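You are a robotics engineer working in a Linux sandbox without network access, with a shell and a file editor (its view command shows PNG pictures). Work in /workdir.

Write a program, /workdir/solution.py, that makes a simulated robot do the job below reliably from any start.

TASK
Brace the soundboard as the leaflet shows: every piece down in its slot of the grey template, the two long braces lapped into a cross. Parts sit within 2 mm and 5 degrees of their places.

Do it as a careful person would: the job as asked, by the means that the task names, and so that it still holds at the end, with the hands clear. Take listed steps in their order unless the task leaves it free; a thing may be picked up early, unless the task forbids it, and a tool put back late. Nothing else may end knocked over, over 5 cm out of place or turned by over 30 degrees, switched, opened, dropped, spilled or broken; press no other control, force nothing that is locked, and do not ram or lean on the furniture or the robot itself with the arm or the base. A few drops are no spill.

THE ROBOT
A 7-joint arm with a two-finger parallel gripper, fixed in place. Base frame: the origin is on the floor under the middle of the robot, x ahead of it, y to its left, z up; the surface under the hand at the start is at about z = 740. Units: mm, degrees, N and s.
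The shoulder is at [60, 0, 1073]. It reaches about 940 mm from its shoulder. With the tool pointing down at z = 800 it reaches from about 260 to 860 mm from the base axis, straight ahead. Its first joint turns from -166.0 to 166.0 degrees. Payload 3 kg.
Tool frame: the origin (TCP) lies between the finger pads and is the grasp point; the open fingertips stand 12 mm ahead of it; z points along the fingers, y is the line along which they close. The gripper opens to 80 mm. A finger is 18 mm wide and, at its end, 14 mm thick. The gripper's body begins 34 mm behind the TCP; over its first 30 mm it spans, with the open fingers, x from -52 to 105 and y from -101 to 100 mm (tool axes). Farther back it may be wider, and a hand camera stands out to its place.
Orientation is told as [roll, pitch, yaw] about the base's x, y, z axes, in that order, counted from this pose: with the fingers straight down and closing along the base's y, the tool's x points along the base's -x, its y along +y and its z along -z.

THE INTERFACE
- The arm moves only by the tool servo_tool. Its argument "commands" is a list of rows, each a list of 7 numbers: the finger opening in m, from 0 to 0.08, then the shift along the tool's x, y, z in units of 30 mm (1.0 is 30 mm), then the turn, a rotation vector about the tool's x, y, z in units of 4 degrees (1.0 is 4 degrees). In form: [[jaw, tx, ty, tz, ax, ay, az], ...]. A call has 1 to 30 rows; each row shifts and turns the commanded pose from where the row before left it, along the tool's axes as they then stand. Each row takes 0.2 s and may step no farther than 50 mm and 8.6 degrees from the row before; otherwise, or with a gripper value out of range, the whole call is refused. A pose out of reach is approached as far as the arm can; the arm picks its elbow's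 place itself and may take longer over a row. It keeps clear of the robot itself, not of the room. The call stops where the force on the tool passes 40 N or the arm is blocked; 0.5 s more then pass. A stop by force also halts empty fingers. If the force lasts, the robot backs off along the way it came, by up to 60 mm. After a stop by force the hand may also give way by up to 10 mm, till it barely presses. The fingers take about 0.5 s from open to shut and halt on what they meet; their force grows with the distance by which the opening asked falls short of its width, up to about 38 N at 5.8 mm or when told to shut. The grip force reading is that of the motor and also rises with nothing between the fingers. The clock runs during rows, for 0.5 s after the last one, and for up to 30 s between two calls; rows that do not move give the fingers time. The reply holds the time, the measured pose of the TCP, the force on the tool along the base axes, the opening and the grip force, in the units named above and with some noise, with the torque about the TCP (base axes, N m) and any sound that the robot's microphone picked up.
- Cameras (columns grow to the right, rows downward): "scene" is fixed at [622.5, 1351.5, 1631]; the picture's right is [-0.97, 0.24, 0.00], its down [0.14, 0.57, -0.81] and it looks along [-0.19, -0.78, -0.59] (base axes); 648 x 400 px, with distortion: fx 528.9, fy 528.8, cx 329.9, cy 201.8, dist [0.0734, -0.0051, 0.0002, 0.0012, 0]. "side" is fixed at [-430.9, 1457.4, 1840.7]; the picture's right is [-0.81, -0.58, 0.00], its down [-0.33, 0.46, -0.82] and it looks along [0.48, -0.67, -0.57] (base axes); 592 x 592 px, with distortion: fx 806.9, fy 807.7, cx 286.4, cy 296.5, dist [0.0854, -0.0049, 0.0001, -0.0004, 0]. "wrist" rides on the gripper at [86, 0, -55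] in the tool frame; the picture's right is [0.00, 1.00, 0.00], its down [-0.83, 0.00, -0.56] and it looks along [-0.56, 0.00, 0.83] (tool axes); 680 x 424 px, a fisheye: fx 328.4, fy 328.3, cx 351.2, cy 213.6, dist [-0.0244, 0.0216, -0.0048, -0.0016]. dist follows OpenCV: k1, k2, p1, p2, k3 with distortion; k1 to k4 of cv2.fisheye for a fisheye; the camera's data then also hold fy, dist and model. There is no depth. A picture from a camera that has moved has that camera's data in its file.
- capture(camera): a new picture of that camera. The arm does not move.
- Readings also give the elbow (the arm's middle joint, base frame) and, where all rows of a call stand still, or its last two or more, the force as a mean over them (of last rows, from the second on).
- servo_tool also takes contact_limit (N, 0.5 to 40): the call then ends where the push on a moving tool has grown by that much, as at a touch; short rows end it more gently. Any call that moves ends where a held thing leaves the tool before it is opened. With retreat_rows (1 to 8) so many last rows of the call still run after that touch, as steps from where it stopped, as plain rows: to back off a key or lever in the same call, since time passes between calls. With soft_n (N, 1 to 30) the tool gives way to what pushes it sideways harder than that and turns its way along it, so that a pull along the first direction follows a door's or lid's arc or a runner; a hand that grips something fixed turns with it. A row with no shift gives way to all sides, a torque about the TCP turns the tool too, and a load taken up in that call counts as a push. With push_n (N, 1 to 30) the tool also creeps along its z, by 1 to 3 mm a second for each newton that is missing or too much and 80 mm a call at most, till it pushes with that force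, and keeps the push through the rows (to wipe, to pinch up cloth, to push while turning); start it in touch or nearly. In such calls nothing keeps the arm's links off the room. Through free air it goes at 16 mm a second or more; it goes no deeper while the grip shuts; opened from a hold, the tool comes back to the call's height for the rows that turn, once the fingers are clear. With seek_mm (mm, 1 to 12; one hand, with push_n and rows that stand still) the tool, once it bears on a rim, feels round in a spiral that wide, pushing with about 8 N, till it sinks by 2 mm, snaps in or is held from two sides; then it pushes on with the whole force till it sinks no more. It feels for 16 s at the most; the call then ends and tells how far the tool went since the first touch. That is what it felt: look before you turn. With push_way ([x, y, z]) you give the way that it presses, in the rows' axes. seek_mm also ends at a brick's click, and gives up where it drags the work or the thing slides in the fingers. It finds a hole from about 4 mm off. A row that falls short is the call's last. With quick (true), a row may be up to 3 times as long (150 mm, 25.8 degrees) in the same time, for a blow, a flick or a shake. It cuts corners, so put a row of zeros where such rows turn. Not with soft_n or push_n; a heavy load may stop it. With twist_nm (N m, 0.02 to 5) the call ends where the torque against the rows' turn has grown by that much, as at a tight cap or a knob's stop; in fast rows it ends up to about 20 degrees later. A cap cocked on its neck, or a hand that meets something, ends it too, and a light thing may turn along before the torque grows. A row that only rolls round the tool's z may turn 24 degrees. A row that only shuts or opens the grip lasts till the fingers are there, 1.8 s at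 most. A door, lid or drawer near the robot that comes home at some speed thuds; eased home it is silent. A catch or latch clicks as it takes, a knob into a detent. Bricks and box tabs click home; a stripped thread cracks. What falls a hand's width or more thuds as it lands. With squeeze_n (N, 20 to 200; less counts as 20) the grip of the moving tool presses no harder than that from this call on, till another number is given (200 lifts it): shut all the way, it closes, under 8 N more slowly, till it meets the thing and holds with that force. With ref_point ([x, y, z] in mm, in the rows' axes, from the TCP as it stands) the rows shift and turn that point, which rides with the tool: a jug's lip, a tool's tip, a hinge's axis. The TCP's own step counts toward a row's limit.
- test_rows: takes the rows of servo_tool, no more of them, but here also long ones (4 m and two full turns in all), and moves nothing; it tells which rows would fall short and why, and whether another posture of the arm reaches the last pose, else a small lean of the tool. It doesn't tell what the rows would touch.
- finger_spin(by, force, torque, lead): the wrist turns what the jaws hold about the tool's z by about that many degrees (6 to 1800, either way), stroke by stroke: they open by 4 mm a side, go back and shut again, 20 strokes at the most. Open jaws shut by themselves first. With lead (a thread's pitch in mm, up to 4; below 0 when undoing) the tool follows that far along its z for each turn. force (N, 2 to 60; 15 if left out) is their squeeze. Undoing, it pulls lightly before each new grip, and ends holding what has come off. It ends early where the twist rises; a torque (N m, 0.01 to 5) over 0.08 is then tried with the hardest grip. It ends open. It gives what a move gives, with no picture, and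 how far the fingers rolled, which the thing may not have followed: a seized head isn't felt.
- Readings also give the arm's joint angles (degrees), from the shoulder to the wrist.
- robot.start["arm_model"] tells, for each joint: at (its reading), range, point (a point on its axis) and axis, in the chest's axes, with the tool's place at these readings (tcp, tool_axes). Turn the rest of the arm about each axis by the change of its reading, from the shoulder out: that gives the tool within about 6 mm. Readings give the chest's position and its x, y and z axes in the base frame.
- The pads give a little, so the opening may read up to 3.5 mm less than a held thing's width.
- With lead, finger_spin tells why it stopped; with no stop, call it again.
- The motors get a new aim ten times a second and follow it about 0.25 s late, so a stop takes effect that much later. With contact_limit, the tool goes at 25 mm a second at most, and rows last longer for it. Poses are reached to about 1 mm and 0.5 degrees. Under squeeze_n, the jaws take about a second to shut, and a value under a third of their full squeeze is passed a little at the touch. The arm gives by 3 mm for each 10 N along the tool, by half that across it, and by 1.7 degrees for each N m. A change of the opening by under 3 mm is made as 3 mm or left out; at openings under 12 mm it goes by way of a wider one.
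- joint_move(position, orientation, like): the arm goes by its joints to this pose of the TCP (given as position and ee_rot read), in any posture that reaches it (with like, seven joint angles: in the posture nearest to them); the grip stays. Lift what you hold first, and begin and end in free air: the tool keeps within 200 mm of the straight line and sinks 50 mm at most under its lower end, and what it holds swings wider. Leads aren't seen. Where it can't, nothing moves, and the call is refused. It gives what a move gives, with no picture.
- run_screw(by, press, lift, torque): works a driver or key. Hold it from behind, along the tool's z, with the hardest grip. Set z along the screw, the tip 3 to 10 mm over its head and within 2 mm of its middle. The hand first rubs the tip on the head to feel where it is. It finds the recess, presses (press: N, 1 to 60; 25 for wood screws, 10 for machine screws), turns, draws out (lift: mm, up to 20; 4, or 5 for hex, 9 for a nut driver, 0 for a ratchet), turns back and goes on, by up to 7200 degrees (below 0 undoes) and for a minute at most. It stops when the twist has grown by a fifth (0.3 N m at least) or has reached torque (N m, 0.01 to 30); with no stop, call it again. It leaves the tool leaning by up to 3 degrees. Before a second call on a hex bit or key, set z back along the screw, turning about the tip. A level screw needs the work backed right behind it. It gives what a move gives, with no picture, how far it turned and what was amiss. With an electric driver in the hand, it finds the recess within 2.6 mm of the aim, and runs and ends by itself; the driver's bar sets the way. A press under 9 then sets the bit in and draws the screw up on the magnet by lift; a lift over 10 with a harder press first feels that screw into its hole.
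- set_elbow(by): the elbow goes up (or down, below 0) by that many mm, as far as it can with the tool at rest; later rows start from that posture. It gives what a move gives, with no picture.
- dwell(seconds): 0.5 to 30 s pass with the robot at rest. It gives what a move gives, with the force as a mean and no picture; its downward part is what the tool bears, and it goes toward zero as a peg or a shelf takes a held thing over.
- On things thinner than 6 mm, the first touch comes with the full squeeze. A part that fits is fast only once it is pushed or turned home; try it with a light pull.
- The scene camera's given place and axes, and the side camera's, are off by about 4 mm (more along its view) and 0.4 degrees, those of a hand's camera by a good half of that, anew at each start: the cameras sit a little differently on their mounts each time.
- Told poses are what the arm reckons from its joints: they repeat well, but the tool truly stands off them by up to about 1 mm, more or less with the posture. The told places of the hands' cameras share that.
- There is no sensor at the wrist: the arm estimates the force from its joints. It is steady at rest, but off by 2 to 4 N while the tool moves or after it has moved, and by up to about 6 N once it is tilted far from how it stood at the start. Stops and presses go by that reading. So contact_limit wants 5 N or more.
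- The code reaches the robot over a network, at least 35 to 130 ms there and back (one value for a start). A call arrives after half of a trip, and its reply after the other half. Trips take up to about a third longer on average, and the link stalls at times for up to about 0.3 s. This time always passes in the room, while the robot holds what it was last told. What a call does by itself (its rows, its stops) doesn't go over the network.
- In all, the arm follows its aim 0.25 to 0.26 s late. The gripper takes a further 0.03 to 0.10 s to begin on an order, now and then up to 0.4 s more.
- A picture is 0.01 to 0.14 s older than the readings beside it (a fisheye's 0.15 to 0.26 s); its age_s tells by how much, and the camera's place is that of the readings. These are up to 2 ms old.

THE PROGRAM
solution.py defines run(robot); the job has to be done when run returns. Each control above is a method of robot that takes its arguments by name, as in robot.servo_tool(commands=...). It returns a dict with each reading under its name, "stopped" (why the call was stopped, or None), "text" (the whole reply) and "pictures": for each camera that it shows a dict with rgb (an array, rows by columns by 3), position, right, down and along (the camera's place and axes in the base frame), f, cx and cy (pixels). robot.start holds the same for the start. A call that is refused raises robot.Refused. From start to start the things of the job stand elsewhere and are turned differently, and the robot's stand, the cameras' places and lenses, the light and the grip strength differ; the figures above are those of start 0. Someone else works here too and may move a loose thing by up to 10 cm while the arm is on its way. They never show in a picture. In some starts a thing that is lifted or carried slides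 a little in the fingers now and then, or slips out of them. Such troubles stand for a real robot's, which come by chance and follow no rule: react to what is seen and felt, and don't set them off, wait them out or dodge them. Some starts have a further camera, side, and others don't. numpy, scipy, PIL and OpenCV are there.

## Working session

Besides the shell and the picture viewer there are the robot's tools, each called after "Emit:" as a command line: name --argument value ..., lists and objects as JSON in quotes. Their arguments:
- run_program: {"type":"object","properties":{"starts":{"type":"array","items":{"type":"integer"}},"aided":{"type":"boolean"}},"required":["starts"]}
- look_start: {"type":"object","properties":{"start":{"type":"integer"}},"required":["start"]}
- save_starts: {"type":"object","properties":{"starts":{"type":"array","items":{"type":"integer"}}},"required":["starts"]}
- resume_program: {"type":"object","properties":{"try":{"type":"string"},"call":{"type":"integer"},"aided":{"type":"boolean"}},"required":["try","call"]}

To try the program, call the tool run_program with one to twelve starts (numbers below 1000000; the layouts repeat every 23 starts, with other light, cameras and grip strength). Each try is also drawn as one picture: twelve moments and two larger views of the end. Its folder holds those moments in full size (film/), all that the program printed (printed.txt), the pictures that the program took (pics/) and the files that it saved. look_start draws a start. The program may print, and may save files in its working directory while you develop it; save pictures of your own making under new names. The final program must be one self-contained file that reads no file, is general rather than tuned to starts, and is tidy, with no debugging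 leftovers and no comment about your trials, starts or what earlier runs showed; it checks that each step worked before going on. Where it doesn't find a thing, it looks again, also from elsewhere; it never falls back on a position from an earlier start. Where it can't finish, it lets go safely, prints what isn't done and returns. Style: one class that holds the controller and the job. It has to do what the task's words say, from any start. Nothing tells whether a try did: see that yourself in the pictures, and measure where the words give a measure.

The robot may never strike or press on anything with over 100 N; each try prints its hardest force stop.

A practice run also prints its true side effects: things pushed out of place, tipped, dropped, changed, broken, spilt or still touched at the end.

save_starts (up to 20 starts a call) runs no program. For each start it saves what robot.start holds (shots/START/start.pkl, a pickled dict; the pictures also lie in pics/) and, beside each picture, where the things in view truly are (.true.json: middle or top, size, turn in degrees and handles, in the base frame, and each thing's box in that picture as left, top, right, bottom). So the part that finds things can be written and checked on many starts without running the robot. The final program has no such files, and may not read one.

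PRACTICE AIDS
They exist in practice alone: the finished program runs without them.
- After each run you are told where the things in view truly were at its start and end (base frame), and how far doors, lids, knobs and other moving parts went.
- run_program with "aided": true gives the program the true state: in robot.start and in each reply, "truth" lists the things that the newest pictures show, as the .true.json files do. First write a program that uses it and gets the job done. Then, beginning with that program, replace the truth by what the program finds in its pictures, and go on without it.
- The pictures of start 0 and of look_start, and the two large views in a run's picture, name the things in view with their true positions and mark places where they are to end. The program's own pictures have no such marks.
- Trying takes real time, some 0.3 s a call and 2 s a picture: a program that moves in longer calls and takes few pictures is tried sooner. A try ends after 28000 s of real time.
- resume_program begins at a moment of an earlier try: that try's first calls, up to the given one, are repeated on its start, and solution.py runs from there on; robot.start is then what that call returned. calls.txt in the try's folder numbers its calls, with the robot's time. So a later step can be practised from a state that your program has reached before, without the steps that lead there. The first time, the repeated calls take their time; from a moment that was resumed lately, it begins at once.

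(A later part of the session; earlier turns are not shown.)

```bash
cd /workdir; cat src/d_where.py
```

```text
    # ------------------------------------------------------------ what stands where

    def slot(self, index):
        _, x, y, yaw = STEPS[index]
        return self.board @ shift(x, y, -SLOT_DEPTH) @ turn(z=yaw)

    def empty_slots(self):
        return [index for index in range(len(STEPS)) if index not in self.seated]

    def slot_at(self, thing):
        """The empty slot of its own kind in or along which a piece lies."""
        piece = thing.piece
        for index in self.empty_slots():
            local = inv(self.slot(index)) @ thing.pose
            near = abs(carry(local, (0, 0, piece.height / 2))[:2]) < (20, max(3, piece.width / 3))
            if STEPS[index][0] is piece and near.all() and abs(local[1, 0]) < 0.08:
                return index
        return None

    def things(self, without=None):
        return [thing for thing in self.loose + self.clutter + list(self.seated.values()) if thing is not without]

    def overboard(self, pose, margin=15):
        return cv2.pointPolygonTest(self.bench, tuple(pose[:2, 3]), True) < margin

    def is_bare(self, points):
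        return sample(self.bare.cells, (points[None, :, :2] - self.bare.low) / self.bare.step).all()

    def terrain(self, things, margin=0):
        """A function that gives the height of whatever stands at given points."""
        cell = 1.5
        heights = np.full((1500, 1500), self.table, np.float32)
        solids = [(hull_of(carry(thing.pose, chunk)), margin) for thing in things for chunk in chunks(thing.piece)]
        solids += [(stray, margin) for stray in self.strays if margin > 8]
        solids.append((flat([carry(turn(z=angle), (115, 0, 0)) + SHOULDER for angle in range(0, 360, 20)], 900), 0))
        if self.board is not None:
            template = np.vstack([part for ring in (template_outline(3), sound_hole()) for part in (ring, ring[:1])])
            parts = [flat(BASE, BASE_TOP), template] + [flat(clamp, CLAMP_TOP) for clamp in clamp_outlines()]
            solids += [(carry(self.board, part), margin) for part in parts]
        if self.leaflet is not None:
            for rise in np.arange(0, 1, 0.04):
                level = flat([(-210, 139 * rise), (210, 139 * rise), (210, 193), (-210, 193)], 265 * (rise + 0.04))
                solids.append((carry(self.leaflet, level), min(5 * margin, 14)))
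        for shape, grow in sorted(solids, key=lambda solid: solid[0][0, 2]):
            pixels = shape[:, :2] / cell + 750
            paint(heights, pixels, shape[0, 2])
            if grow:
                corners = np.round(pixels * 8).astype(np.int32)
                cv2.polylines(heights, [corners], True, shape[0, 2], int(2 * grow / cell), shift=3)

        def floor(points):
            cells = np.clip(np.round(points[..., :2] / cell + 750).astype(int), 0, 1499)
            return heights[cells[..., 1], cells[..., 0]]

        return floor

    def rims(self, view):
        """The polygons in a view that show the bare wood round the base, the template and the sound hole."""
        def band(*rings):
            pixels = project(view, carry(self.board, [flat(*ring) for ring in rings]))
            return [hull(np.vstack([pixels[:, i - 1], pixels[:, i]])) for i in range(pixels.shape[1])]

        border, margin = subdivide(flat(BASE), 12)[0], template_outline(10)
        return (band((border, BASE_TOP), (border, MAT_TOP)) + band((sound_hole(), 0), (sound_hole(), BASE_TOP))
                + band((template_outline(-1.5), 0), (margin, -SLOT_DEPTH), (margin, BASE_TOP)))

    def known_shapes(self, view, things, slots):
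        """The polygons in a view that show these things and slots, the clamps and the leaflet."""
        def seen(pose, polygon):
            return project(view, carry(pose, subdivide(polygon, 8)[0]))

        clamps = [np.vstack([flat(clamp), flat(clamp, CLAMP_TOP)]) for clamp in clamp_outlines()]
        shapes = [hull(project(view, carry(self.board, clamp))) for clamp in clamps]
        shapes += [seen(self.slot(index), slot_rim(STEPS[index][0])) for index in slots]
        shapes += [shape for thing in things for shape in outlines(thing.piece, thing.pose, view)]
        if self.leaflet is not None:
            shapes += [seen(self.leaflet, LEAFLET[face]) for face in ([0, 1, 4, 3], [0, 1, 2], [3, 4, 5])]
        return shapes

    def find_leaflet(self, views):
        """The leaflet's foot is a block of its width that no view shows as mat, with mat before and beside it."""
        step, half, self.leaflet = 5, 52, None
        grid = ground(self.board[:2, 3] - 750, self.board[:2, 3] + 750, self.table, step)
        mat = np.nan_to_num(seen_from_above(views, 'mat', grid, np.fmax))
        mat[self.terrain([])(grid) > self.table + 1] = 0.5
        matches = []
        for yaw in range(0, 360, 2):
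            pattern = np.zeros((2 * half + 1,) * 2, np.float32)
            for width, front, back, weight in [(235, -25, 90, 1), (235, 0, 90, 3), (210, 0, 90, 0), (210, 0, 40, -1)]:
                block = [(-width, front, 0), (width, front, 0), (width, back, 0), (-width, back, 0)]
                paint(pattern, carry(turn(z=yaw), block)[:, :2] / step + half, weight)
            score = cv2.filter2D(mat - 0.5, -1, pattern, borderType=cv2.BORDER_CONSTANT) / abs(pattern).sum()
            score *= grid @ turn(z=yaw)[:3, 1] > 400
            cell = np.unravel_index(score.argmax(), score.shape)
            matches.append((score[cell], shift(*grid[cell]) @ turn(z=yaw)))
        score, pose = max(matches, key=lambda match: match[0])
        note('   leaflet', score, pose[:2, 3], heading(pose))  #DEV
        if score < 0.24:
            raise RuntimeError('the leaflet was not found')
        self.leaflet = pose

    def find_bench(self, views):
        """Notes where the mat lies bare and how far it reaches."""
        step, low = 3.0, self.board[:2, 3] - 750
        grid = ground(low, low + 1500, self.table, step)
        bare = cv2.medianBlur((seen_from_above(views, 'mat', grid, np.fmax) > 0.5).astype(np.uint8), 3)
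        _, labels, boxes, _ = cv2.connectedComponentsWithStats(cv2.erode(bare, np.ones((3, 3), np.uint8)))
        wide = np.isin(labels, 1 + np.flatnonzero(boxes[1:, 4] > 0.1 * boxes[1:, 4].max()))
        self.bench = hull(np.vstack([grid[wide][:, :2], carry(self.board, flat(BASE))[:, :2]]))
        self.bare = SimpleNamespace(cells=bare, grid=grid, low=low, step=step)

    def find_strays(self):
        """Notes the things on the mat that are no pieces."""
        grid = self.bare.grid
        self.bare.cells |= self.terrain(self.loose, 7)(grid) > self.terrain([], 7)(grid)
        _, labels, boxes, _ = cv2.connectedComponentsWithStats(1 - self.bare.cells)
        sizeable = np.flatnonzero((boxes[:, 4] > 30) & (boxes[:, 4] < 2500))
        self.strays = [hull_of(grid[labels == label] + [0, 0, 22]) for label in sizeable]

    def floors(self, thing=None):
        """What a piece may lie on: the mat and the board with its seated pieces, or the loose things too."""
        return self.terrain(self.seated.values()), self.terrain(self.things(thing))

    def identify(self, streak, wanted, views, floors, evidence=None):
        """The piece and pose that suit a blob best, with how well the views bear them out."""
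        middle, way, length = streak
        views = sorted((view for view in views if shows(view, np.r_[middle, self.table])),
                       key=lambda view: norm(view.pose[:2, 3] - middle))[:4]
        close = bool(views and norm(views[0].pose[:3, 3] - np.r_[middle, self.table]) < 200)
        found = [SimpleNamespace(score=0.0)]
        for piece in wanted:
            spare = (piece.length - length) / 2
            slides = [0] if -12 < spare < 7 else []
            slides += [-spare, spare] if abs(spare) >= 7 and spare > -0.1 * piece.length else []
            for centre in (middle + slide * way for slide in slides):
                spine = centre + np.outer(np.linspace(-0.47, 0.47, 20) * piece.length, way)
                if evidence is None or (evidence(spine) < 0.3).mean() <= 0.2:
                    lies = ways_to_lie(piece, centre, way, floors, self.table, close)
                    found += [self.weigh(piece, laid, tilted, views, close) for laid, tilted in lies]
        return max(found, key=lambda thing: thing.score)

    def weigh(self, piece, laid, tilted, views, close):
        """Fits a piece to the views from one way of lying, and scores the fit; the unlikely ways score less."""
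        wholes = [view.whole for view in views] if close else views
        level = abs(laid[2, 0]) < 0.005 and not tilted
        spread = [9, 9, 0.3, 0.03, 0.03, 6] if level else [9, 9, 5, 10, 10, 6] if tilted else [9, 9, 3, 5, 3, 6]
        pose = fit_piece(piece, laid, wholes if tilted else views, spread, (18, 12, 7, 4, 2) if close else (7, 4, 2))
        score = (agreement(piece, pose, views) + agreement(piece, pose, wholes)) / 2
        score *= min(filling(piece, pose, views) + 0.1, 1)
        score += 0.08 * (piece.tone == 'dark') - (0.02 if close else 0.08) * (pose[2, 2] < 0.7) - 0.08 * tilted
        if close:
            rise = (pose - laid)[2] @ [0, 0, piece.height / 2, 1]
            score -= 0.05 * np.clip(-rise - 0.7, 0, 2) + 0.02 * max(abs(rise) - 6, 0)
        else:
            score -= 0.1 * sum(norm(place[:2] - pose[:2, 3]) < 12 for place in self.refuted)
        return SimpleNamespace(piece=piece, pose=pose, score=score, level=laid[2, 3] if level else None)

    def fit_in_slot(self, index, views):
        """The pose that suits a piece in its slot best: down in it, or with either end or both riding high."""
        piece, best = STEPS[index][0], SimpleNamespace(score=0.0)
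        lifts = [(0, 0, 0), (0, 5, 5), (1, 0, 5), (5, 0, 5), (10, 0, 5)]
        lifts += [(1, 0, 13), (1, 20, 0)] if piece is HIGH_CROSS else []
        for (x, a, b), side in itertools.product(lifts, (1, -1)):
            tilt = side * np.degrees((a - b) / piece.length)
            start = self.slot(index) @ shift(side * x, 0, (a + b) / 2) @ turn(y=tilt)
            pose = fit_piece(piece, start, views, [1.5, 0.5, 1, 0.2, 60 / piece.length, 0.3], (5, 3, 2))
            score = agreement(piece, pose, views) * min(filling(piece, pose, views) + 0.1, 1) - 0.04 * (a + b > 0)
            if score > best.score:
                best = SimpleNamespace(piece=piece, pose=pose, score=score, level=None)
        return best

    def look_alike(self, piece):
        """The other cross brace while both are loose, as only a close look tells those apart; else the piece itself."""
        waiting = [STEPS[index][0] for index in self.empty_slots()]
        return next((other for other in waiting if other is not piece and other.length == piece.length), piece)

    def is_missing(self, piece):
        return any(other is piece for other in self.missing())

    def missing(self):
        wanted = [step[0] for step in STEPS]
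        for thing in self.loose + list(self.seated.values()):
            wanted.pop([piece is thing.piece for piece in wanted].index(True))
        return wanted

    def overlaps(self, thing):
        """Whether most of a piece would lie where one that is known already does."""
        spine = spine_of(thing)
        bottom = np.maximum(self.terrain([], 2)(spine), spine[:, 2] - 2)
        return (self.terrain(self.loose, 2)(spine) > bottom).mean() > 0.4

    def find_pieces(self, views, middle, reach):
        """Adds to the loose things those missing pieces that the views show within reach of a place."""
        if self.is_missing(LOW_CROSS) and self.is_missing(HIGH_CROSS):
            self.trust = -0.2
        step, low = 2.0, np.asarray(middle[:2]) - reach
        grid = ground(low, low + 2 * reach, 0, step)
        relief = self.terrain([])(grid)
        on_mat = np.zeros(grid.shape[:2], np.uint8)
        paint(on_mat, (self.bench - low) / step, 1)
        on_mat[norm((grid - SHOULDER)[..., :2], axis=2) > 910] = 0
        levels = relief + 3, relief + 13, self.board[2, 3] + 7, relief + 22, relief + 3
        for tone, level in itertools.product(('dark', 'pale'), levels):
            grid[..., 2] = level
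            wanted = list({piece.name: piece for piece in self.missing() if piece.tone == tone}.values())
            if not wanted:
                continue
            open_views = [self.open_view(view, slots=tone == 'pale') for view in views]
            carved = seen_from_above(open_views, tone, grid, np.fmin) + 0.25 * (tone == 'dark')
            floors = self.floors()

            def evidence(points):
                return sample(carved, (points[None] - low) / step)

            found = [self.identify(streak, wanted, open_views, floors, evidence)
                     for streak in streaks(np.where(on_mat, carved, 0), grid)]
            for thing in sorted((thing for thing in found if thing.score > 0.53), key=lambda thing: -thing.score):
                self.admit(thing)

    def admit(self, thing):
        """Notes a piece that was seen, if one is missing and can lie there, and with the plate the rest under it."""
        if not self.is_missing(thing.piece):
            thing.piece = self.look_alike(thing.piece)
        if self.is_missing(thing.piece) and not self.overlaps(thing) and not self.overboard(thing.pose, 3):
            self.loose.append(thing)
            if thing.piece is PLATE and abs(thing.pose[2, 3] - self.table - PLATE_REST.height) < 2 and not self.clutter:
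                self.clutter.append(SimpleNamespace(piece=PLATE_REST, pose=at_height(thing.pose, self.table)))
```

```bash
cd /workdir; cat src/a_head.py
```

```text
"""Braces a soundboard: finds the template and the pieces with the hand camera and seats them in the leaflet's order.

Poses are 4x4 matrices in mm, angles are in degrees. The board's frame has its origin on the template's top where
the long braces cross, x toward the neck. A piece's frame lies in the middle of its underside, x along its length.
"""
import itertools
from contextlib import suppress
from functools import reduce
from types import SimpleNamespace

import cv2
import numpy as np
from numpy.lib.stride_tricks import sliding_window_view
from numpy.linalg import inv, norm
from scipy.spatial.transform import Rotation
from scipy.special import ndtr


# ---------------------------------------------------------------- poses and paths

def shift(x=0.0, y=0.0, z=0.0):
    pose = np.eye(4)
    pose[:3, 3] = x, y, z
    return pose


def turn(x=0.0, y=0.0, z=0.0):
    pose = np.eye(4)
    pose[:3, :3] = Rotation.from_rotvec([x, y, z], degrees=True).as_matrix()
    return pose


def nudge(six):
    return shift(*six[:3]) @ turn(*six[3:])


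def rotvec(pose):
    return Rotation.from_matrix(pose[:3, :3]).as_rotvec(degrees=True)


def heading(pose):
    return np.degrees(np.arctan2(pose[1, 0], pose[0, 0]))


def carry(pose, points):
    return np.asarray(points, float) @ pose[:3, :3].T + pose[:3, 3]


def at_height(pose, z):
    return shift(z=z - pose[2, 3]) @ pose


DOWN = np.diag([-1.0, 1.0, -1.0, 1.0])      # the tool with its fingers straight down
SHOULDER = np.array([60.0, 0.0, 1073.0])
CAMERA = np.array([86.0, 0.0, -55.0])       # in the tool's frame


def polar(pose, near=45.0):
    """A tool pose as bearing, radius, height, wrist turn and two leans: the terms in which the arm travels."""
    x, y, _ = pose[:3, 3] - SHOULDER
    bearing = np.degrees(np.arctan2(y, x))
    quat = Rotation.from_matrix((pose @ DOWN)[:3, :3]).as_quat()
    yaw = np.degrees(2 * np.arctan2(quat[2], quat[3]))
    roll, pitch, _ = rotvec(turn(z=-yaw) @ pose @ DOWN)
    return np.array([bearing, np.hypot(x, y), pose[2, 3], (yaw - bearing - near + 180) % 360 + near - 180, roll, pitch])


def unpolar(bearing, radius, z, wrist=0.0, roll=0.0, pitch=0.0):
    return shift(*SHOULDER[:2]) @ turn(z=bearing) @ shift(radius, 0, z) @ turn(z=wrist) @ turn(roll, pitch) @ DOWN


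def eased(steps):
    """The shares of a way of so many full steps at which to be, starting and ending gently."""
    index = np.arange(1, int(steps) + 4)
    speeds = np.minimum(np.minimum(index, index[::-1]), 3)
    return np.cumsum(speeds) / speeds.sum()


def line(start, end, step):
    way, spin = end[:3, 3] - start[:3, 3], rotvec(inv(start) @ end)
    return [shift(*way * t) @ start @ turn(*spin * t) for t in eased(max(norm(way) / step, norm(spin) / min(step, 6)))]


def path_through(stages, step):
    return [pose for a, b in zip(stages, stages[1:]) for pose in line(a, b, step)]


def arc(stations, step):
    """The poses along a way round the shoulder through stations in polar terms."""
    poses = []
    for a, b in zip(stations, stations[1:]):
        d = b - a
        way = norm([np.radians(d[0]) * max(a[1], b[1]), d[1], d[2]])
        spin = abs(d[0] + d[3]) + norm(d[4:]) + abs(d[3]) * np.radians(max(norm(a[4:]), norm(b[4:])))
        if way + spin > 0.01:
            poses += [unpolar(*(a + d * t)) for t in eased(max(way / step, spin / min(8, step / 4)))]
    return poses


def stretch(pose):
    """How far the wrist is from the shoulder with the tool at this pose."""
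    flange = carry(pose, [0, 0, -207])
    inward = SHOULDER - flange
    inward -= pose[:3, 2] * (inward @ pose[:3, 2])
    return norm(flange + 88 * inward / norm(inward) - SHOULDER)


def in_reach(pose, limit=710):
    return norm((pose[:3, 3] - SHOULDER)[:2]) > 245 and stretch(pose) < limit


def strain(pose):
    """How near the wrist is to the ends of its turn with the tool at this pose."""
    return max(abs(polar(pose)[3] - 45) - 150, 0)


def hand_points(jaw):
    """Points on the fingers, the hand and the wrist, in the tool's frame."""
    finger = [(0, 12), (4, 12), (9, 12), (14, 12), (15, -4), (21, -14), (30, -24)]
    fingers = [(x, side * (jaw / 2 + y), z) for side in (1, -1) for x in (-9, -4.5, 0, 4.5, 9) for y, z in finger]
    half = [(-52, 26), (-35, 26), (-35, 103), (35, 103), (35, 24), (105, 24)]
    body = subdivide(flat(half + [(x, -y) for x, y in half[::-1]]), 7)[0]
    wrist = [carry(turn(z=angle), (75, 0, z)) for angle in range(0, 360, 30) for z in (-160, -220, -280)]
    return np.vstack([fingers, body - [0, 0, 34], body[::2] / 2 - [0, 0, 34], body[::3] - [0, 0, 110], wrist])


def clearance(pose, points, floor):
    points = carry(pose, points)
    return (points[:, 2] - floor(points)).min()


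def workable(tool, jaw, floor, gap):
    return in_reach(tool) and clearance(tool, hand_points(jaw), floor) > gap


# ---------------------------------------------------------------- the kit

def prism(near, far):
    """Points along the edges of the prism between two like polygons, with the normals of the faces that meet there."""
    near, far = np.array(near, float), np.array(far, float)
    axis = (far[0] - near[0]) / norm(far[0] - near[0])
    sides = np.cross(np.roll(near, -1, 0) - near, axis)
    sides *= np.sign((sides * near).sum()) / norm(sides, axis=1)[:, None]
    edges = []
    for i, side in enumerate(sides):
        j = (i + 1) % len(near)
        edges += [(near[i], near[j], side, -axis), (far[i], far[j], side, axis)]
        if sides[j] @ (near[i] - near[j]) < 0:
            edges.append((near[j], far[j], side, sides[j]))
    rows = []
    for a, b, first, second in edges:
        count = int(np.clip(norm(b - a) / 1.5, 3, 20 + norm(b - a) / 8))
        rows += [(a + (b - a) * t, (b - a) / norm(b - a), first, second) for t in (np.arange(count) + 0.5) / count]
    points, along, first, second = np.array(rows).transpose(1, 0, 2)
    return dict(points=points, along=along, first=first, second=second, corners=np.vstack([near, far]))


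def kind(name, near, far, tone, holds, tips, twins):
    """holds: places along it where it is best taken; tips: the fingertips' height over its underside then;
    twins: the turns that leave it looking the same."""
    shape = prism(near, far)
    length, width, height = np.ptp(shape['corners'], axis=0)
    return SimpleNamespace(name=name, length=length, width=width, height=height, tone=tone, holds=holds, tips=tips,
                           twins=twins, **shape)


def bar(name, width, profile, holds, tips, tone='pale'):
    """A bar by its side view; half of that will do where both ends are alike."""
    alike = min(x for x, _ in profile) > 0
    if alike:
        profile = profile + [(-x, z) for x, z in profile[::-1]]
    near, far = ([(x, side * width / 2, z) for x, z in profile] for side in (-1, 1))
    return kind(name, near, far, tone, holds, tips, [np.eye(4), turn(z=180)] if alike else [np.eye(4)])


LAP = 35.0
SCALLOPS = [(15, 16), (-10, 11.5), (-40, 10.5), (-70, 14.5), (-100, 9), (-140, 6), (-140, 0)]
TAPER = [(140, 0), (140, 5.5), (75, 16)]
PLATE_FACE = [(-64, -15), (64, -15), (64, -8), (41, 15), (-41, 15), (-64, -8)]

PLATE = kind('bridge plate', *([(*p, z) for p in PLATE_FACE] for z in (0, 4)), 'dark', [23, -23], 1.7, [np.eye(4)])
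LOW_CROSS = bar('top-notched cross brace', 7, TAPER + [(39, 16), (39, 8), (31, 8), (31, 16)] + SCALLOPS, [64, -68], 7)
HIGH_CROSS = bar('bottom-notched cross brace', 7, TAPER + SCALLOPS + [(31, 0), (31, 8), (39, 8), (39, 0)], [64, -68], 7)
LONG_TONE = bar('long tone bar', 7, [(80, 0), (80, 5.5), (52, 11.5), (27, 14)], [8, -8], 7)
SHORT_TONE = bar('short tone bar', 7, [(60, 0), (60, 5.5), (39, 11.5), (20, 14)], [0], 7)
FINGER = bar('finger brace', 7, [(21, 0), (21, 7), (15, 10.7), (9, 12)], [0], 6.5)
GRAFT = bar('neck graft', 18, [(50, 0), (50, 8)], [0], 4.0)
THICK = bar('thick cross bar', 11, [(90, 0), (90, 6.5), (70, 14.5), (50, 17)], [15, -15], 10)
TAIL = bar('tail block', 14, [(26, 0), (26, 30)], [0], 16, 'dark')

SLOT_DEPTH, SLOT_PLAY, END_PLAY = 5.0, 0.4, 0.55
BASE_TOP, MAT_TOP, CLAMP_TOP = -8.0, -20.0, 7.0                     # heights over the template's top
BASE = [(-241, -168.5), (211, -168.5), (211, 168.5), (-241, 168.5)]
CLAMPS = [(31, 106, 90), (171, 95, 46), (-189, 124, 132)]           # place and direction, mirrored on the other side
SOUND_HOLE = 70.0, 39.0
OUTLINE = [184, 186, 188, 184, 166, 133, 108, 98, 99, 106, 121, 142, 165, 187, 206, 216, 218, 216, 215]
LEAFLET = np.array([(x, y, z) for x in (-210, 210) for y, z in ((0, 0), (139, 265), (193, 0))], float)
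PLATE_REST = bar('rest', 24, [(40, 0), (40, 11)], [], 0)
STEPS = [(PLATE, -71, 0, -90), (LOW_CROSS, -24.75, -24.75, 45), (HIGH_CROSS, -24.75, 24.75, -45),
         (LONG_TONE, -125, 5, -76), (SHORT_TONE, -163.1, -5, -76),
         (FINGER, -28.28, 73.54, 45), (FINGER, -56.57, 101.82, 45), (FINGER, -28.28, -73.54, -45),
         (FINGER, -56.57, -101.82, -45), (FINGER, 92, 53, 0), (FINGER, 92, -53, 0),
         (GRAFT, 156.8, 0, 90), (THICK, 127, 0, 90), (TAIL, -200.1, 0, 90)]


def rectangle(length, width):
    return np.array([(-1, -1, 0), (1, -1, 0), (1, 1, 0), (-1, 1, 0)]) * [length / 2, width / 2, 0]


def flat(polygon, z=0.0):
    return np.c_[np.array(polygon, float)[:, :2], np.full(len(polygon), z)]


def slot_rim(piece):
    """The rim of a piece's slot in the piece's frame, counter-clockwise. The plate's has reliefs for the fingers."""
    if piece is not PLATE:
        return flat(rectangle(piece.length + 2 * END_PLAY, piece.width + 2 * SLOT_PLAY), SLOT_DEPTH)
    half = [(12, -29), (12, -15.5), (64.5, -15.5), (64.5, -7.8), (41.2, 15.5), (12, 15.5), (12, 29)]
    return flat(half + [(-x, y) for x, y in half[::-1]], SLOT_DEPTH)


def template_outline(grow=0.0):
    angles = np.radians(np.arange(0, 360, 10))
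    points = flat(np.r_[OUTLINE, OUTLINE[-2:0:-1]][:, None] * np.c_[np.cos(angles), np.sin(angles)])
    outward = np.cross(np.roll(points, -1, 0) - np.roll(points, 1, 0), [0, 0, 1])
    return points + grow * outward / norm(outward, axis=1)[:, None]


def sound_hole():
    angles = np.radians(np.arange(0, 360, 9))
    return flat(np.c_[SOUND_HOLE[0] + SOUND_HOLE[1] * np.cos(angles), SOUND_HOLE[1] * np.sin(angles)])


def clamp_outlines():
    return [carry(shift(x, side * y) @ turn(z=side * yaw), rectangle(38, 16))
            for x, y, yaw in CLAMPS for side in (1, -1)]


def subdivide(polygon, step):
    """Points along a closed polygon and the direction of its side at each."""
    points, along = [], []
    for a, b in zip(polygon, np.roll(polygon, -1, 0)):
        count = max(int(norm(b - a) / step), 1)
        points += [a + (b - a) * t for t in (np.arange(count) + 0.5) / count]
        along += [(b - a) / norm(b - a)] * count
    return np.array(points), np.array(along)


def rests(piece):
    """The ways a piece can lie, as its poses over the middle of its footprint; the upright ones come first."""
    ends = [np.eye(4)] if len(piece.twins) == 2 else [np.eye(4), turn(z=180)]
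    rolls = [0] if piece is PLATE else [0, 90] if piece is TAIL or piece is GRAFT else [0, 90, -90, 180]
    return [end @ shift(z=(piece.width if roll % 180 else piece.height) / 2) @ turn(roll) @ shift(z=-piece.height / 2)
            for roll in rolls for end in ends]


def nearest_rest(piece, pose):
    """The way of lying that is nearest to this pose, with the piece's length along x."""
    return max((rest for rest in rests(piece) if rest[0, 0] > 0), key=lambda rest: rest[2, :3] @ pose[2, :3])


def between_jaws(piece, grip, axis):
    """The piece's points on the two faces that the jaws meet when shut along one of its axes, in the tool's frame."""
    points = carry(grip, piece.points)
    near = abs(points[:, 0]) < 8
    if not near.any():
        return None
    across = piece.points[near, axis]
    return points[near][across < across.min() + 0.6], points[near][across > across.max() - 0.6]


def squeezed(piece, grip, axis):
    """The piece's pose in the tool's frame once the jaws have squared and centred it, and its width."""
    swing = np.cross(grip[:3, axis] * np.sign(grip[1, axis]), [0, 1, 0])
    grip = shift(z=9) @ turn(*np.degrees(swing / np.sinc(np.arcsin(norm(swing)) / np.pi))) @ shift(z=-9) @ grip
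    across = np.vstack(between_jaws(piece, grip, axis))[:, 1]
    return shift(y=-(across.min() + across.max()) / 2) @ grip, np.ptp(across)


def middle_of(thing):
    return carry(thing.pose, [0, 0, thing.piece.height / 2])


def spine_of(thing):
    return middle_of(thing) + np.outer(np.linspace(-0.5, 0.5, 15) * thing.piece.length, thing.pose[:3, 0])


def laid_on(floor, piece, rest, middle, way):
    """The pose that a piece takes when it is laid there."""
    x = np.arange(-piece.length / 2, piece.length / 2, 2)
    heights = floor(middle + np.outer(x, way))
    slopes = np.linspace(-0.4, 0.4, 81)
    levels = (heights - np.outer(slopes, x)).max(1)
    best = (levels + abs(slopes)).argmin()
    yaw = np.degrees(np.arctan2(way[1], way[0]))
    return shift(*middle, levels[best]) @ turn(z=yaw) @ turn(y=-np.degrees(np.arctan(slopes[best]))) @ rest


def ways_to_lie(piece, middle, way, floors, table, thorough):
    """The poses in which a piece may lie there, each with whether uneven ground may have tilted it out of that pose."""
    lies = [laid_on(floor, piece, rest, middle, way)
            for floor in floors for rest in rests(piece) if thorough or rest[2, 2] > -0.5]
    if piece is PLATE:
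        lies += [laid_on(floors[0], piece, shift(z=PLATE_REST.height) @ rest, middle, way) for rest in rests(piece)]
    around = carry(lies[0], subdivide(rectangle(piece.length + 6, piece.width + 6), 3)[0])
    tilts = [False, True] if thorough and floors[1](around).max() > table + 2 else [False]
    return itertools.product({laid.tobytes(): laid for laid in lies}.values(), tilts)


def holds_on(thing):
    """Frames on top of a piece, however it lies, with y along an axis across which the jaws can span it."""
    piece, rotation = thing.piece, thing.pose[:3, :3]
    up = abs(rotation[2]).argmax()
    for axis in {0, 1, 2} - {up}:
        along = 3 - up - axis
        frame = np.eye(4)
        frame[:3, 1], frame[:3, 2] = np.eye(3)[axis], np.eye(3)[up] * np.sign(rotation[2, up])
        frame[:3, 0] = np.cross(frame[:3, 1], frame[:3, 2])
        points = carry(inv(frame), piece.points)
        middle, half = (points[:, 0].max() + points[:, 0].min()) / 2, np.ptp(points[:, 0]) / 2
        places = np.arange(0, 9, 4) if along else np.arange(0, 46 if piece is PLATE else half - 4, 5)
        for x in np.r_[places, -places[1:]]:
            near = points[abs(points[:, 0] - middle - x) < 8]
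            (_, left, bottom), (_, right, top) = near.min(0), near.max(0)
            if right - left < 65:
                spot = thing.pose @ frame @ shift(middle + x, (left + right) / 2, top - 2)
                yield SimpleNamespace(frame=spot, axis=axis, span=right - left, height=top - bottom,
                                      cost=abs(x) / 8 + 8 * (axis == 0))


def chunks(piece):
    """The piece as short convex stretches, each a set of points."""
    points = np.vstack([piece.points, piece.corners])
    ends = np.linspace(-piece.length / 2, piece.length / 2, int(piece.length / 20) + 2)
    return [points[(points[:, 0] > a - 4) & (points[:, 0] < b + 4)] for a, b in zip(ends, ends[1:])]


# ---------------------------------------------------------------- pictures

def as_view(picture):
    pose = np.eye(4)
    pose[:3] = np.c_[picture['right'], picture['down'], picture['along'], picture['position']]
    rgb = cv2.GaussianBlur(picture['rgb'].astype(np.float32), (0, 0), 0.6) + 2
    return SimpleNamespace(lens=picture, told=pose, pose=pose, rgb=rgb, light=np.log(rgb[..., 1]),
                           clear=np.ones(rgb.shape[:2], np.uint8), floor=0.0, seams=False)


def tints(view):
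    """The picture as log(red/green), log(blue/green) and log(green)."""
    return np.dstack([np.log(view.rgb[..., 0]) - view.light, np.log(view.rgb[..., 2]) - view.light, view.light])


def project(view, points):
    lens = view.lens
    x, y, z = np.moveaxis((points - view.pose[:3, 3]) @ view.pose[:3, :3], -1, 0)
    k = lens.get('dist', [0.0] * 5)
    if lens.get('model') == 'fisheye':
        radius = np.hypot(x, y) + 1e-9
        angle = np.arctan2(radius, z)
        a2 = np.minimum(angle, 1.5) ** 2
        scale = angle * (1 + a2 * (k[0] + a2 * (k[1] + a2 * (k[2] + a2 * k[3])))) / radius
    else:
        z = np.maximum(z, 0.7 * np.hypot(x, y))
        r2 = (x * x + y * y) / z ** 2
        scale = (1 + r2 * (k[0] + r2 * k[1])) / z
    return np.stack([lens['cx'] + lens['f'] * x * scale, lens['cy'] + lens.get('fy', lens['f']) * y * scale], -1)


def sample(image, pixels):
    return cv2.remap(image, pixels.astype(np.float32), None, cv2.INTER_LINEAR)


def paint(image, pixels, value):
    cv2.fillPoly(image, [np.round(np.asarray(pixels) * 8).astype(np.int32)], value, shift=3)


def hull(pixels):
    return cv2.convexHull(np.asarray(pixels, np.float32))[:, 0]


def ground(low, high, z, step):
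    """A level grid of points: columns run along x, rows along y."""
    x, y = np.meshgrid(np.arange(low[0], high[0], step), np.arange(low[1], high[1], step))
    return np.dstack([x, y, np.full_like(x, z)]).astype(float)


def board_pattern(yaw, step):
    """The board's colours from above as log(red/green) and log(blue/green) over the mat's, and where they are known."""
    size = int(620 / step) | 1
    pattern = np.zeros((size, size, 3), np.float32)

    def fill(polygon, colour):
        paint(pattern, carry(turn(z=yaw), flat(polygon))[:, :2] / step + size // 2, (*colour, 1.0))

    fill(np.array(BASE) * 1.08, (0.0, 0.0))
    fill(BASE, (0.36, -0.08))
    fill(template_outline(), (0.17, 0.26))
    fill(sound_hole(), (0.36, -0.08))
    for piece, x, y, angle in STEPS:
        fill(carry(shift(x, y) @ turn(z=angle), slot_rim(piece) * [1, 0.7, 1]), (0.3, -0.05))
    return pattern


def bareness(points):
    """How far these points of the board's frame lie inside the template's plain grey, up to 5 mm."""
    plain = np.zeros((500, 500), np.uint8)
    paint(plain, template_outline()[:, :2] + 250, 1)
    for gap in [sound_hole()] + [carry(shift(x, y) @ turn(z=yaw), slot_rim(piece)) for piece, x, y, yaw in STEPS]:
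        paint(plain, gap[:, :2] + 250, 0)
    return np.minimum(sample(cv2.distanceTransform(plain, cv2.DIST_L2, 3), points[..., :2] + 250), 5)


def spot_board(view, low, high, z, step, yaws):
    """The best match of the board's colours in a picture: its likeness (up to 1) and its pose."""
    grid = ground(low, high, z, step)
    pixels = project(view, grid)
    seen = (sample(view.clear, pixels) > 0).astype(np.float32)
    colours = [np.clip(sample(cv2.blur(c, (3, 3)), pixels), -0.5, 0.5) * seen for c in cv2.split(tints(view))[:2]]
    best = 0.0, None

    def total(image, weights):
        return cv2.filter2D(image, -1, np.ascontiguousarray(weights), borderType=cv2.BORDER_CONSTANT)

    for yaw in yaws:
        *pattern, known = board_pattern(yaw, step).transpose(2, 0, 1)
        area = total(seen, known) + 1
        shared = seen_spread = pattern_spread = 0
        for colour, wanted in zip(colours, pattern):
            seen_sum, wanted_sum = total(colour, known), total(seen, wanted)
            shared += total(colour, wanted) - seen_sum * wanted_sum / area
            seen_spread += total(colour ** 2, known) - seen_sum ** 2 / area
            pattern_spread += ((wanted - wanted.sum() / known.sum()) ** 2 * known).sum()
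        likeness = shared / np.sqrt((np.maximum(seen_spread, 0) + 1) * pattern_spread)
        cell = np.unravel_index(likeness.argmax(), likeness.shape)
        if likeness[cell] > best[0]:
            best = likeness[cell], shift(*grid[cell]) @ turn(z=yaw)
    return best
```

```bash
cd /workdir; cat src/b_fit.py; cat src/z_dev.py; sed -n 243,249p src/e_work.py
```

```text
# ---------------------------------------------------------------- fitting shapes to pictures

def cross_section(view, image, points, along, outward, steps):
    """The image across each of a model's edge points, from inside out: the points' pixels, the way out, the values."""
    pixels = project(view, points)
    tangent = project(view, points + 0.2 * along) - pixels
    tangent /= norm(tangent, axis=1)[:, None] + 1e-9
    normal = tangent[:, ::-1] * [-1, 1]
    normal *= np.sign(((project(view, points + 0.2 * outward) - pixels) * normal).sum(1))[:, None]
    spots = pixels[:, None] + steps[:, None] * normal[:, None]
    return pixels, normal, sum(sample(image, spots + side * tangent[:, None]) for side in (-0.6, 0.6)) / 2


def strongest(response, reach):
    """For rows sampled each half pixel from -reach to reach: the offset and height of the best peak near the middle."""
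    steps, rows = np.linspace(-reach, reach, response.shape[1])[1:-1], np.arange(len(response))
    before, middle, after = response[:, :-2], response[:, 1:-1], response[:, 2:]
    peaks = np.where((middle >= before) & (middle > after), middle, 0)
    best = (np.minimum(peaks, 1) * np.exp(-(steps / reach) ** 2 / 2)).argmax(1)
    before, middle, after = before[rows, best], middle[rows, best], after[rows, best]
    between = np.clip(0.25 * (before - after) / (before - 2 * middle + after - 1e-9), -0.5, 0.5)
    return steps[best] + between, peaks[rows, best]


def beside(image, pixels, normal, offset, distances):
    return sample(image, pixels[:, None] + np.add.outer(offset, distances)[..., None] * normal[:, None]).T


def edges_at(view, pixels, normal, offset, good):
    visible = beside(view.clear, pixels, normal, 0 * offset, [-2, 2]).all(0)
    found = good & visible & beside(view.clear, pixels, normal, offset, [-2, 2]).all(0)
    return SimpleNamespace(view=view, visible=visible, found=found, offset=offset, normal=normal[found],
                           pixels=(pixels + offset[:, None] * normal)[found])


def find_edges(view, image, points, along, outward, outer, reach):
    """Looks across a piece's edges for where the image drops from 1 to 0, then for the steepest change of colour there.

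    Where the view allows seams and wood lies before wood, a step in brightness will do as well.
    """
    taps = np.arange(-2.5, 2.6, 0.5)
    layers = np.dstack([image, view.light, view.wood])
    pixels, normal, values = cross_section(view, layers, points, along, outward,
                                           np.arange(-reach - 3.5, reach + 3.6, 0.5))
    windows = sliding_window_view(values, len(taps), axis=1)
    drops, steps, _ = np.moveaxis(windows @ (-taps * np.exp(-taps ** 2 / 2)), 2, 0)
    seams = 0.55 * np.tanh(abs(steps) / 0.3) * (windows[:, :, 2].min(2) > 0.4) * view.seams
    offset, drop = strongest(np.maximum(drops * outer[:, None], seams), reach + 1)
    inside, outside = beside(view.light, pixels, normal, offset, [-1.5, 1.5])
    offset -= 0.6 * np.clip(inside - outside, -1.5, 1.5)        # blur lets the brighter side's colour reach farther
    colours = beside(view.rgb, pixels, normal, offset, np.arange(-3.5, 3.6, 0.5))
    slope = norm(colours[:, 4:] - colours[:, :-4], axis=0).T
    offset += strongest(slope / (slope.max(1, keepdims=True) + 1), 2.5)[0] * (slope.max(1) > slope[:, [0, -1]].max(1))
    return edges_at(view, pixels, normal, offset, drop > 0.4)


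def misfits(pose, traced):
    """How many pixels a model's points lie off the edges that were found for them, with the model at this pose."""
    return np.concatenate([[]] + [((project(edges.view, carry(pose, points[edges.found])) - edges.pixels)
                                   * edges.normal).sum(1) for points, edges in traced])


def settle(errors, guess, spread, tolerance):
    """One robust least-squares step for parameters that are expected within spread of zero."""
    base = errors(guess)
    if len(base) < 4:
        return guess
    slopes = np.array([(errors(guess + 0.01 * unit) - base) / 0.01 for unit in np.eye(len(guess))]).T
    prior = 1 / np.square(spread)
    step = np.zeros(len(guess))
    for _ in range(6):
        weighted = slopes.T / (1 + ((base + slopes @ step) / tolerance) ** 2) ** 2
        step = -np.linalg.solve(weighted @ slopes + np.diag(prior), weighted @ base + prior * guess)
    return guess + step


def contour(piece, pose, view, creases):
    """The piece's points on its outline or on plain creases, their directions, the way across and which are outline."""
    sight = carry(inv(pose), view.pose[:3, 3]) - piece.points
    sight /= norm(sight, axis=1)[:, None]
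    first, second = (sight * piece.first).sum(1), (sight * piece.second).sum(1)
    slant = norm(np.cross(sight, piece.along), axis=1)
    outer = first * second < 0
    crease = (np.minimum(first, second) > 0.25) & ((piece.first * piece.second).sum(1) < 0.5) & creases
    keep = (outer | crease) & (slant > 0.35) & (carry(pose, piece.points)[:, 2] > view.floor)
    across, axes = piece.first + piece.second * np.where(outer, 1, -1)[:, None], pose[:3, :3].T
    return piece.points[keep], piece.along[keep] @ axes, across[keep] @ axes, outer[keep]


def trace(piece, pose, views, reach):
    for view in views:
        points, *ways = contour(piece, pose, view, view.seams and reach < 5)
        image = view.dark if piece.tone == 'dark' else view.wood if view.seams else view.spruce
        if len(points):
            yield points, find_edges(view, image, carry(pose, points), *ways, reach)


def fit_piece(piece, pose, views, spread, reaches=(10, 6, 3, 2)):
    """Moves a piece's pose onto its outlines in the views; spread is the play along and about its level axes."""
    frame = shift(*carry(pose, [0, 0, piece.height / 2])) @ turn(z=heading(pose))
    local = inv(frame) @ pose
    change = np.zeros(6)
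    for reach in reaches:
        traced = list(trace(piece, frame @ nudge(change) @ local, views, reach))
        change = settle(lambda six: misfits(frame @ nudge(six) @ local, traced), change, spread, 0.5 * reach)
    return frame @ nudge(change) @ local


def agreement(piece, pose, views):
    """How much of the piece's outline the views bear out, from 0 to 1. Its ends and its notch count extra."""
    places, hits, total = [[]], [[]], 0
    for points, edges in trace(piece, pose, views, 3):
        total += len(points)
        places.append(points[edges.visible, 0])
        hits.append((edges.found * np.exp(-(edges.offset / 1.5) ** 2))[edges.visible])
    x, hits = np.concatenate(places), np.concatenate(hits)
    if len(hits) < 8:
        return 0.0
    parts = [x < 0.5 - piece.length / 2, x > piece.length / 2 - 0.5, abs(x - 35) < 3.5]
    score = 0.55 * hits.mean() + sum(0.15 * hits[part if part.any() else slice(None)].mean() for part in parts)
    return score * min(1.0, 0.3 + 2 * len(hits) / total)


def filling(piece, pose, views):
    """How much of the piece's inside has its tone in the views, from 0 to 1."""
    inside = carry(pose, piece.points * [0.92, 0.6, 0.85] + [0, 0, 1])
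    hits = [[0.5]]
    for view in views:
        pixels = project(view, inside)[None]
        toned = (sample(getattr(view, piece.tone), pixels) > 0.33) & (sample(view.painted, pixels) == 0)
        hits.append(toned[(sample(view.clear, pixels) > 0) & (inside[:, 2] > view.floor)])
    return np.concatenate(hits).mean()


def notch_on_top(pose, view):
    """How much clearer a cross brace is broken at its top than at its bottom, from -1 to 1."""
    lines = [[(x, y, z) for x in np.arange(LAP - 5, LAP + 5, 0.5) for y in (-3.5, 3.5)] for z in (2, 14)]
    bottom, top = np.clip(np.percentile(sample(view.wood, project(view, carry(pose, lines))), 12, axis=1), 0, 0.8)
    return (bottom - top) / 0.8


def slot_edges(slots):
    """Points along the rims of these slots, their directions and the way out of the slot."""
    steps = [STEPS[index] for index in slots]
    rims = [carry(shift(x, y, -SLOT_DEPTH) @ turn(z=yaw), slot_rim(piece)) for piece, x, y, yaw in steps]
    points, along = (np.vstack(part) for part in zip(*[subdivide(rim, 1.5) for rim in rims]))
    keep = np.hypot(points[:, 0], points[:, 1]) > 8
    return points[keep], along[keep], np.cross(along[keep], [0, 0, 1])


def trace_slots(view, board, slots, reach):
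    """Finds the slots' rims as the passage from the floor, over the dark wall where that shows, to the template."""
    points, along, outward = slot_edges(slots)
    world, axes = carry(board, points), board[:3, :3].T
    taps = np.arange(-3, 3.1, 0.5)
    pixels, normal, values = cross_section(view, view.rgb, world, along @ axes, outward @ axes,
                                           np.arange(-reach - 3, reach + 3.1, 0.5))
    wall = np.maximum(((pixels - project(view, world - [0, 0, SLOT_DEPTH])) * normal).sum(1), 0)
    floor = ndtr(-(taps + wall[:, None]) / 1.05)
    top = ndtr(taps / 1.05) + 0.3 * (ndtr(-taps / 1.05) - floor)
    basis = np.linalg.qr(np.dstack([top, floor + 1e-6]))[0]
    windows = sliding_window_view(values.astype(float), len(taps), axis=1)
    left = (windows ** 2).sum((2, 3)) - ((windows @ basis[:, None]) ** 2).sum((2, 3))
    contrast = windows.var(3).sum(2) * len(taps)
    outside = beside(view.wood, pixels, normal, np.zeros(len(points)), np.arange(-reach, reach + 0.1, 0.5) + 3).T
    offset, match = strongest((1 - (left + 100) / (contrast + 1)) * (outside < 0.35), reach)
    return points, edges_at(view, pixels, normal, offset, match > 0.8)


def hull_of(points):
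    return flat(hull(points[:, :2]), points[:, 2].max())


def shows(view, point):
    u, v = project(view, point)
    return 0 < u < view.clear.shape[1] and 0 < v < view.clear.shape[0]


def outlines(piece, pose, view):
    return [hull(project(view, carry(pose, chunk))) for chunk in chunks(piece)]


def masked(view, shapes, margin=2):
    """A copy of the view in which these polygons of pixels are left out."""
    hidden = np.zeros_like(view.clear)
    for shape in shapes:
        paint(hidden, shape, 1)
    hidden = cv2.dilate(hidden, np.ones((2 * margin + 1,) * 2, np.uint8))
    return SimpleNamespace(**{**vars(view), 'clear': view.clear & (1 - hidden), 'whole': view})


def seen_from_above(views, name, grid, merge):
    """The views' maps of that name on a grid of points, merged into one; NaN where none of them shows anything."""
    def layer(view, band):
        pixels = project(view, band)
        known = (sample(view.clear, pixels) > 0) & (norm(band - view.pose[:3, 3], axis=2) < 620)
        return np.where(known, sample(getattr(view, name), pixels), np.nan)

    return np.vstack([reduce(merge, (layer(view, band) for view in views)) for band in np.array_split(grid, 8)])


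def axis_of(points):
    middle = points.mean(0)
    way = np.linalg.svd(points - middle, full_matrices=False)[2][0]
    along = (points - middle) @ way
    return middle + way * (along.max() + along.min()) / 2, way, np.ptp(along) + 2


def fullest_band(points):
    """Which of the points lie along the straight strip of a brace's width that holds most of them."""
    angles = np.radians(np.arange(0, 180, 1.5))
    offsets = np.c_[np.cos(angles), np.sin(angles)] @ points.T
    offsets -= offsets.min(1, keepdims=True)
    counts = [np.convolve(np.bincount(np.round(row).astype(int)), np.ones(9)) for row in offsets]
    best = np.argmax([row.max() for row in counts])
    return abs(offsets[best] + 4 - counts[best].argmax()) < 7


def streaks(evidence, grid):
    """The blobs of a map, alone and joined across unknown cells, each as its middle, its direction and its length."""
    square = np.ones((2, 2), np.uint8)
    solid = cv2.dilate(cv2.erode((evidence > 0.55).astype(np.uint8), square, anchor=(0, 0)), square, anchor=(1, 1))
    bridges = cv2.dilate(solid, np.ones((13, 13), np.uint8)) & np.isnan(evidence)
    blobs = {}
    for cells in (solid, solid | bridges):
        _, labels, boxes, _ = cv2.connectedComponentsWithStats(cells)
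        for label, (x, y, width, height, _) in list(enumerate(boxes))[1:]:
            box = np.s_[y:y + height, x:x + width]
            points = grid[box][(labels[box] == label) & (solid[box] > 0), :2]
            if 20 < len(points) < 4000:
                blobs[points.tobytes()] = points
    for points in blobs.values():
        yield axis_of(points)
        band = fullest_band(points)
        if band.mean() < 0.9:           # pieces that touch make one blob
            yield axis_of(points[band])


def fit_slots(view, board, slots, spread, reaches):
    """The board's pose as this one view has it, turned about the first of the slots, and the share of rim found."""
    pivot = board @ shift(*STEPS[slots[0]][1:3])
    local, change = inv(pivot) @ board, np.zeros(6)
    for reach in reaches:
        points, edges = trace_slots(view, pivot @ nudge(change) @ local, slots, reach)
        change = settle(lambda six: misfits(pivot @ nudge(six) @ local, [(points, edges)]), change, spread, 0.4 * reach)
    board = pivot @ nudge(change) @ local
    return board, (abs(misfits(board, [(points, edges)])) < 1).sum() / (edges.visible.sum() + 5)


import pickle, time, traceback
class Recorder:
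    def __init__(s, robot):
        s.robot, s.start, s.Refused, s.log = robot, robot.start, robot.Refused, []
    def __getattr__(s, name):
        def call(**kw):
            r = getattr(s.robot, name)(**kw)
            q = {k: v for k, v in r.items() if k != 'text'}
            if q.get('pictures'):
                q['pictures'] = {n: dict(p, rgb=None) for n, p in q['pictures'].items()}
            s.log.append((name, kw, q))
            if r['stopped']: note('   stop:', r['stopped'][:90], 'z=%.1f w=%.1f' % (r['position'][2], r['grip_width']), r['force'])
            return r
        return call
NOTES, SNAPS = [], []
def note(*a): NOTES.append('%d ' % len(REC.log) + ' '.join(str(np.round(x, 2)) if isinstance(x, (float, np.ndarray, np.floating)) else str(x) for x in a))
def brief(x):
    if isinstance(x, np.ndarray) and x.shape == (4, 4): return '(%.1f %.1f %.1f %.1f)' % (*x[:3, 3], heading(x))
    if hasattr(x, 'piece'): return x.piece.name + brief(x.pose) + ('%.2f' % x.score if hasattr(x, 'score') else '')
    if isinstance(x, (int, bool, float, np.bool_)) or x is None: return str(x)
    return '.'
def traced(name):
    f = getattr(Job, name)
    def g(self, *a):
        SNAPS.append((len(REC.log), name, pickle.dumps(([x for x in a if not hasattr(x, 'rgb') and not callable(x) and not isinstance(x, list)] if name != 'find_pieces' else list(a[1:]), {k: v for k, v in vars(self).items() if k != 'robot' and (k != 'bare' or len(SNAPS) < 7)}))))
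        try: r = f(self, *a)
        except (RuntimeError, ValueError) as e:
            if isinstance(e, ValueError): print(traceback.format_exc()[-500:])
            if name in ('attempt', 'get_bearings', 'recover'): note(name, 'TROUBLE', e)
            raise
        if name not in ('attempt',): note(name, *[brief(x) for x in a], '->', brief(r))
        if name == 'find_pieces': note('   missing', [p.name for p in self.missing()])
        return r
    setattr(Job, name, g)
for _n in 'attempt get_bearings recover find_pieces feel_template inspect any_grasp drag_clear roll_over pick lay_down aim_at_slot insert check'.split(): traced(_n)
def restore(j, run, n, name=None):
    import glob
    KINDS = {k.name: k for k in (PLATE, LOW_CROSS, HIGH_CROSS, LONG_TONE, SHORT_TONE, FINGER, GRAFT, THICK, TAIL, PLATE_REST)}
    snaps = pickle.load(open(glob.glob(f'/workdir/runs/{run}*/log.pkl')[0], 'rb'))[2]
    k, nm, b = [x for x in snaps if x[0] <= n and name in (None, x[1])][-1]; a, st = pickle.loads(b); st.pop("bare", 0) if callable(st.get("bare")) else 0; vars(j).update(st); j.bare = pickle.loads(snaps[6][2])[1]['bare']
    for t in j.things() + ([j.held] if j.held else []) + [x for x in a if hasattr(x, 'piece')]: t.piece = KINDS[t.piece.name]
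    return a
def run(robot):
    global REC
    np.set_printoptions(suppress=True, linewidth=200, precision=2)
    REC = Recorder(robot); j = Job(REC); t = time.process_time()
    try: DEV(j) if 'DEV' in globals() else j.run()
    except Exception: print(traceback.format_exc()[-900:])
    print('calls', len(REC.log), 'cpu %.0f' % (time.process_time() - t), 'seated', len(j.seated))
    pickle.dump((dict(robot.start, pictures=None), REC.log, SNAPS), open('log.pkl', 'wb')); open('trace.txt', 'w').write('\n'.join(NOTES) + '\n')
        ways = [SimpleNamespace(edge=lower_edge(inward), x=x, flip=flip, lean=lean)
                for inward in ([(0, 1, 0), (0, -1, 0)] if up[2] else [(0, 0, 1)])
                for x in np.r_[places, -places[1:]] for flip in (0, 180) for lean in (14, 0)]
        ways = [way for way in ways if all(workable(tool, jaw, floor, 0.5) for tool in stations(thing.pose, way))]
        if not ways:
            return False
        way = min(ways, key=lambda way: self.effort(stations(thing.pose, way)[0]) + 5 * abs(way.x) - 40 * way.lean
```

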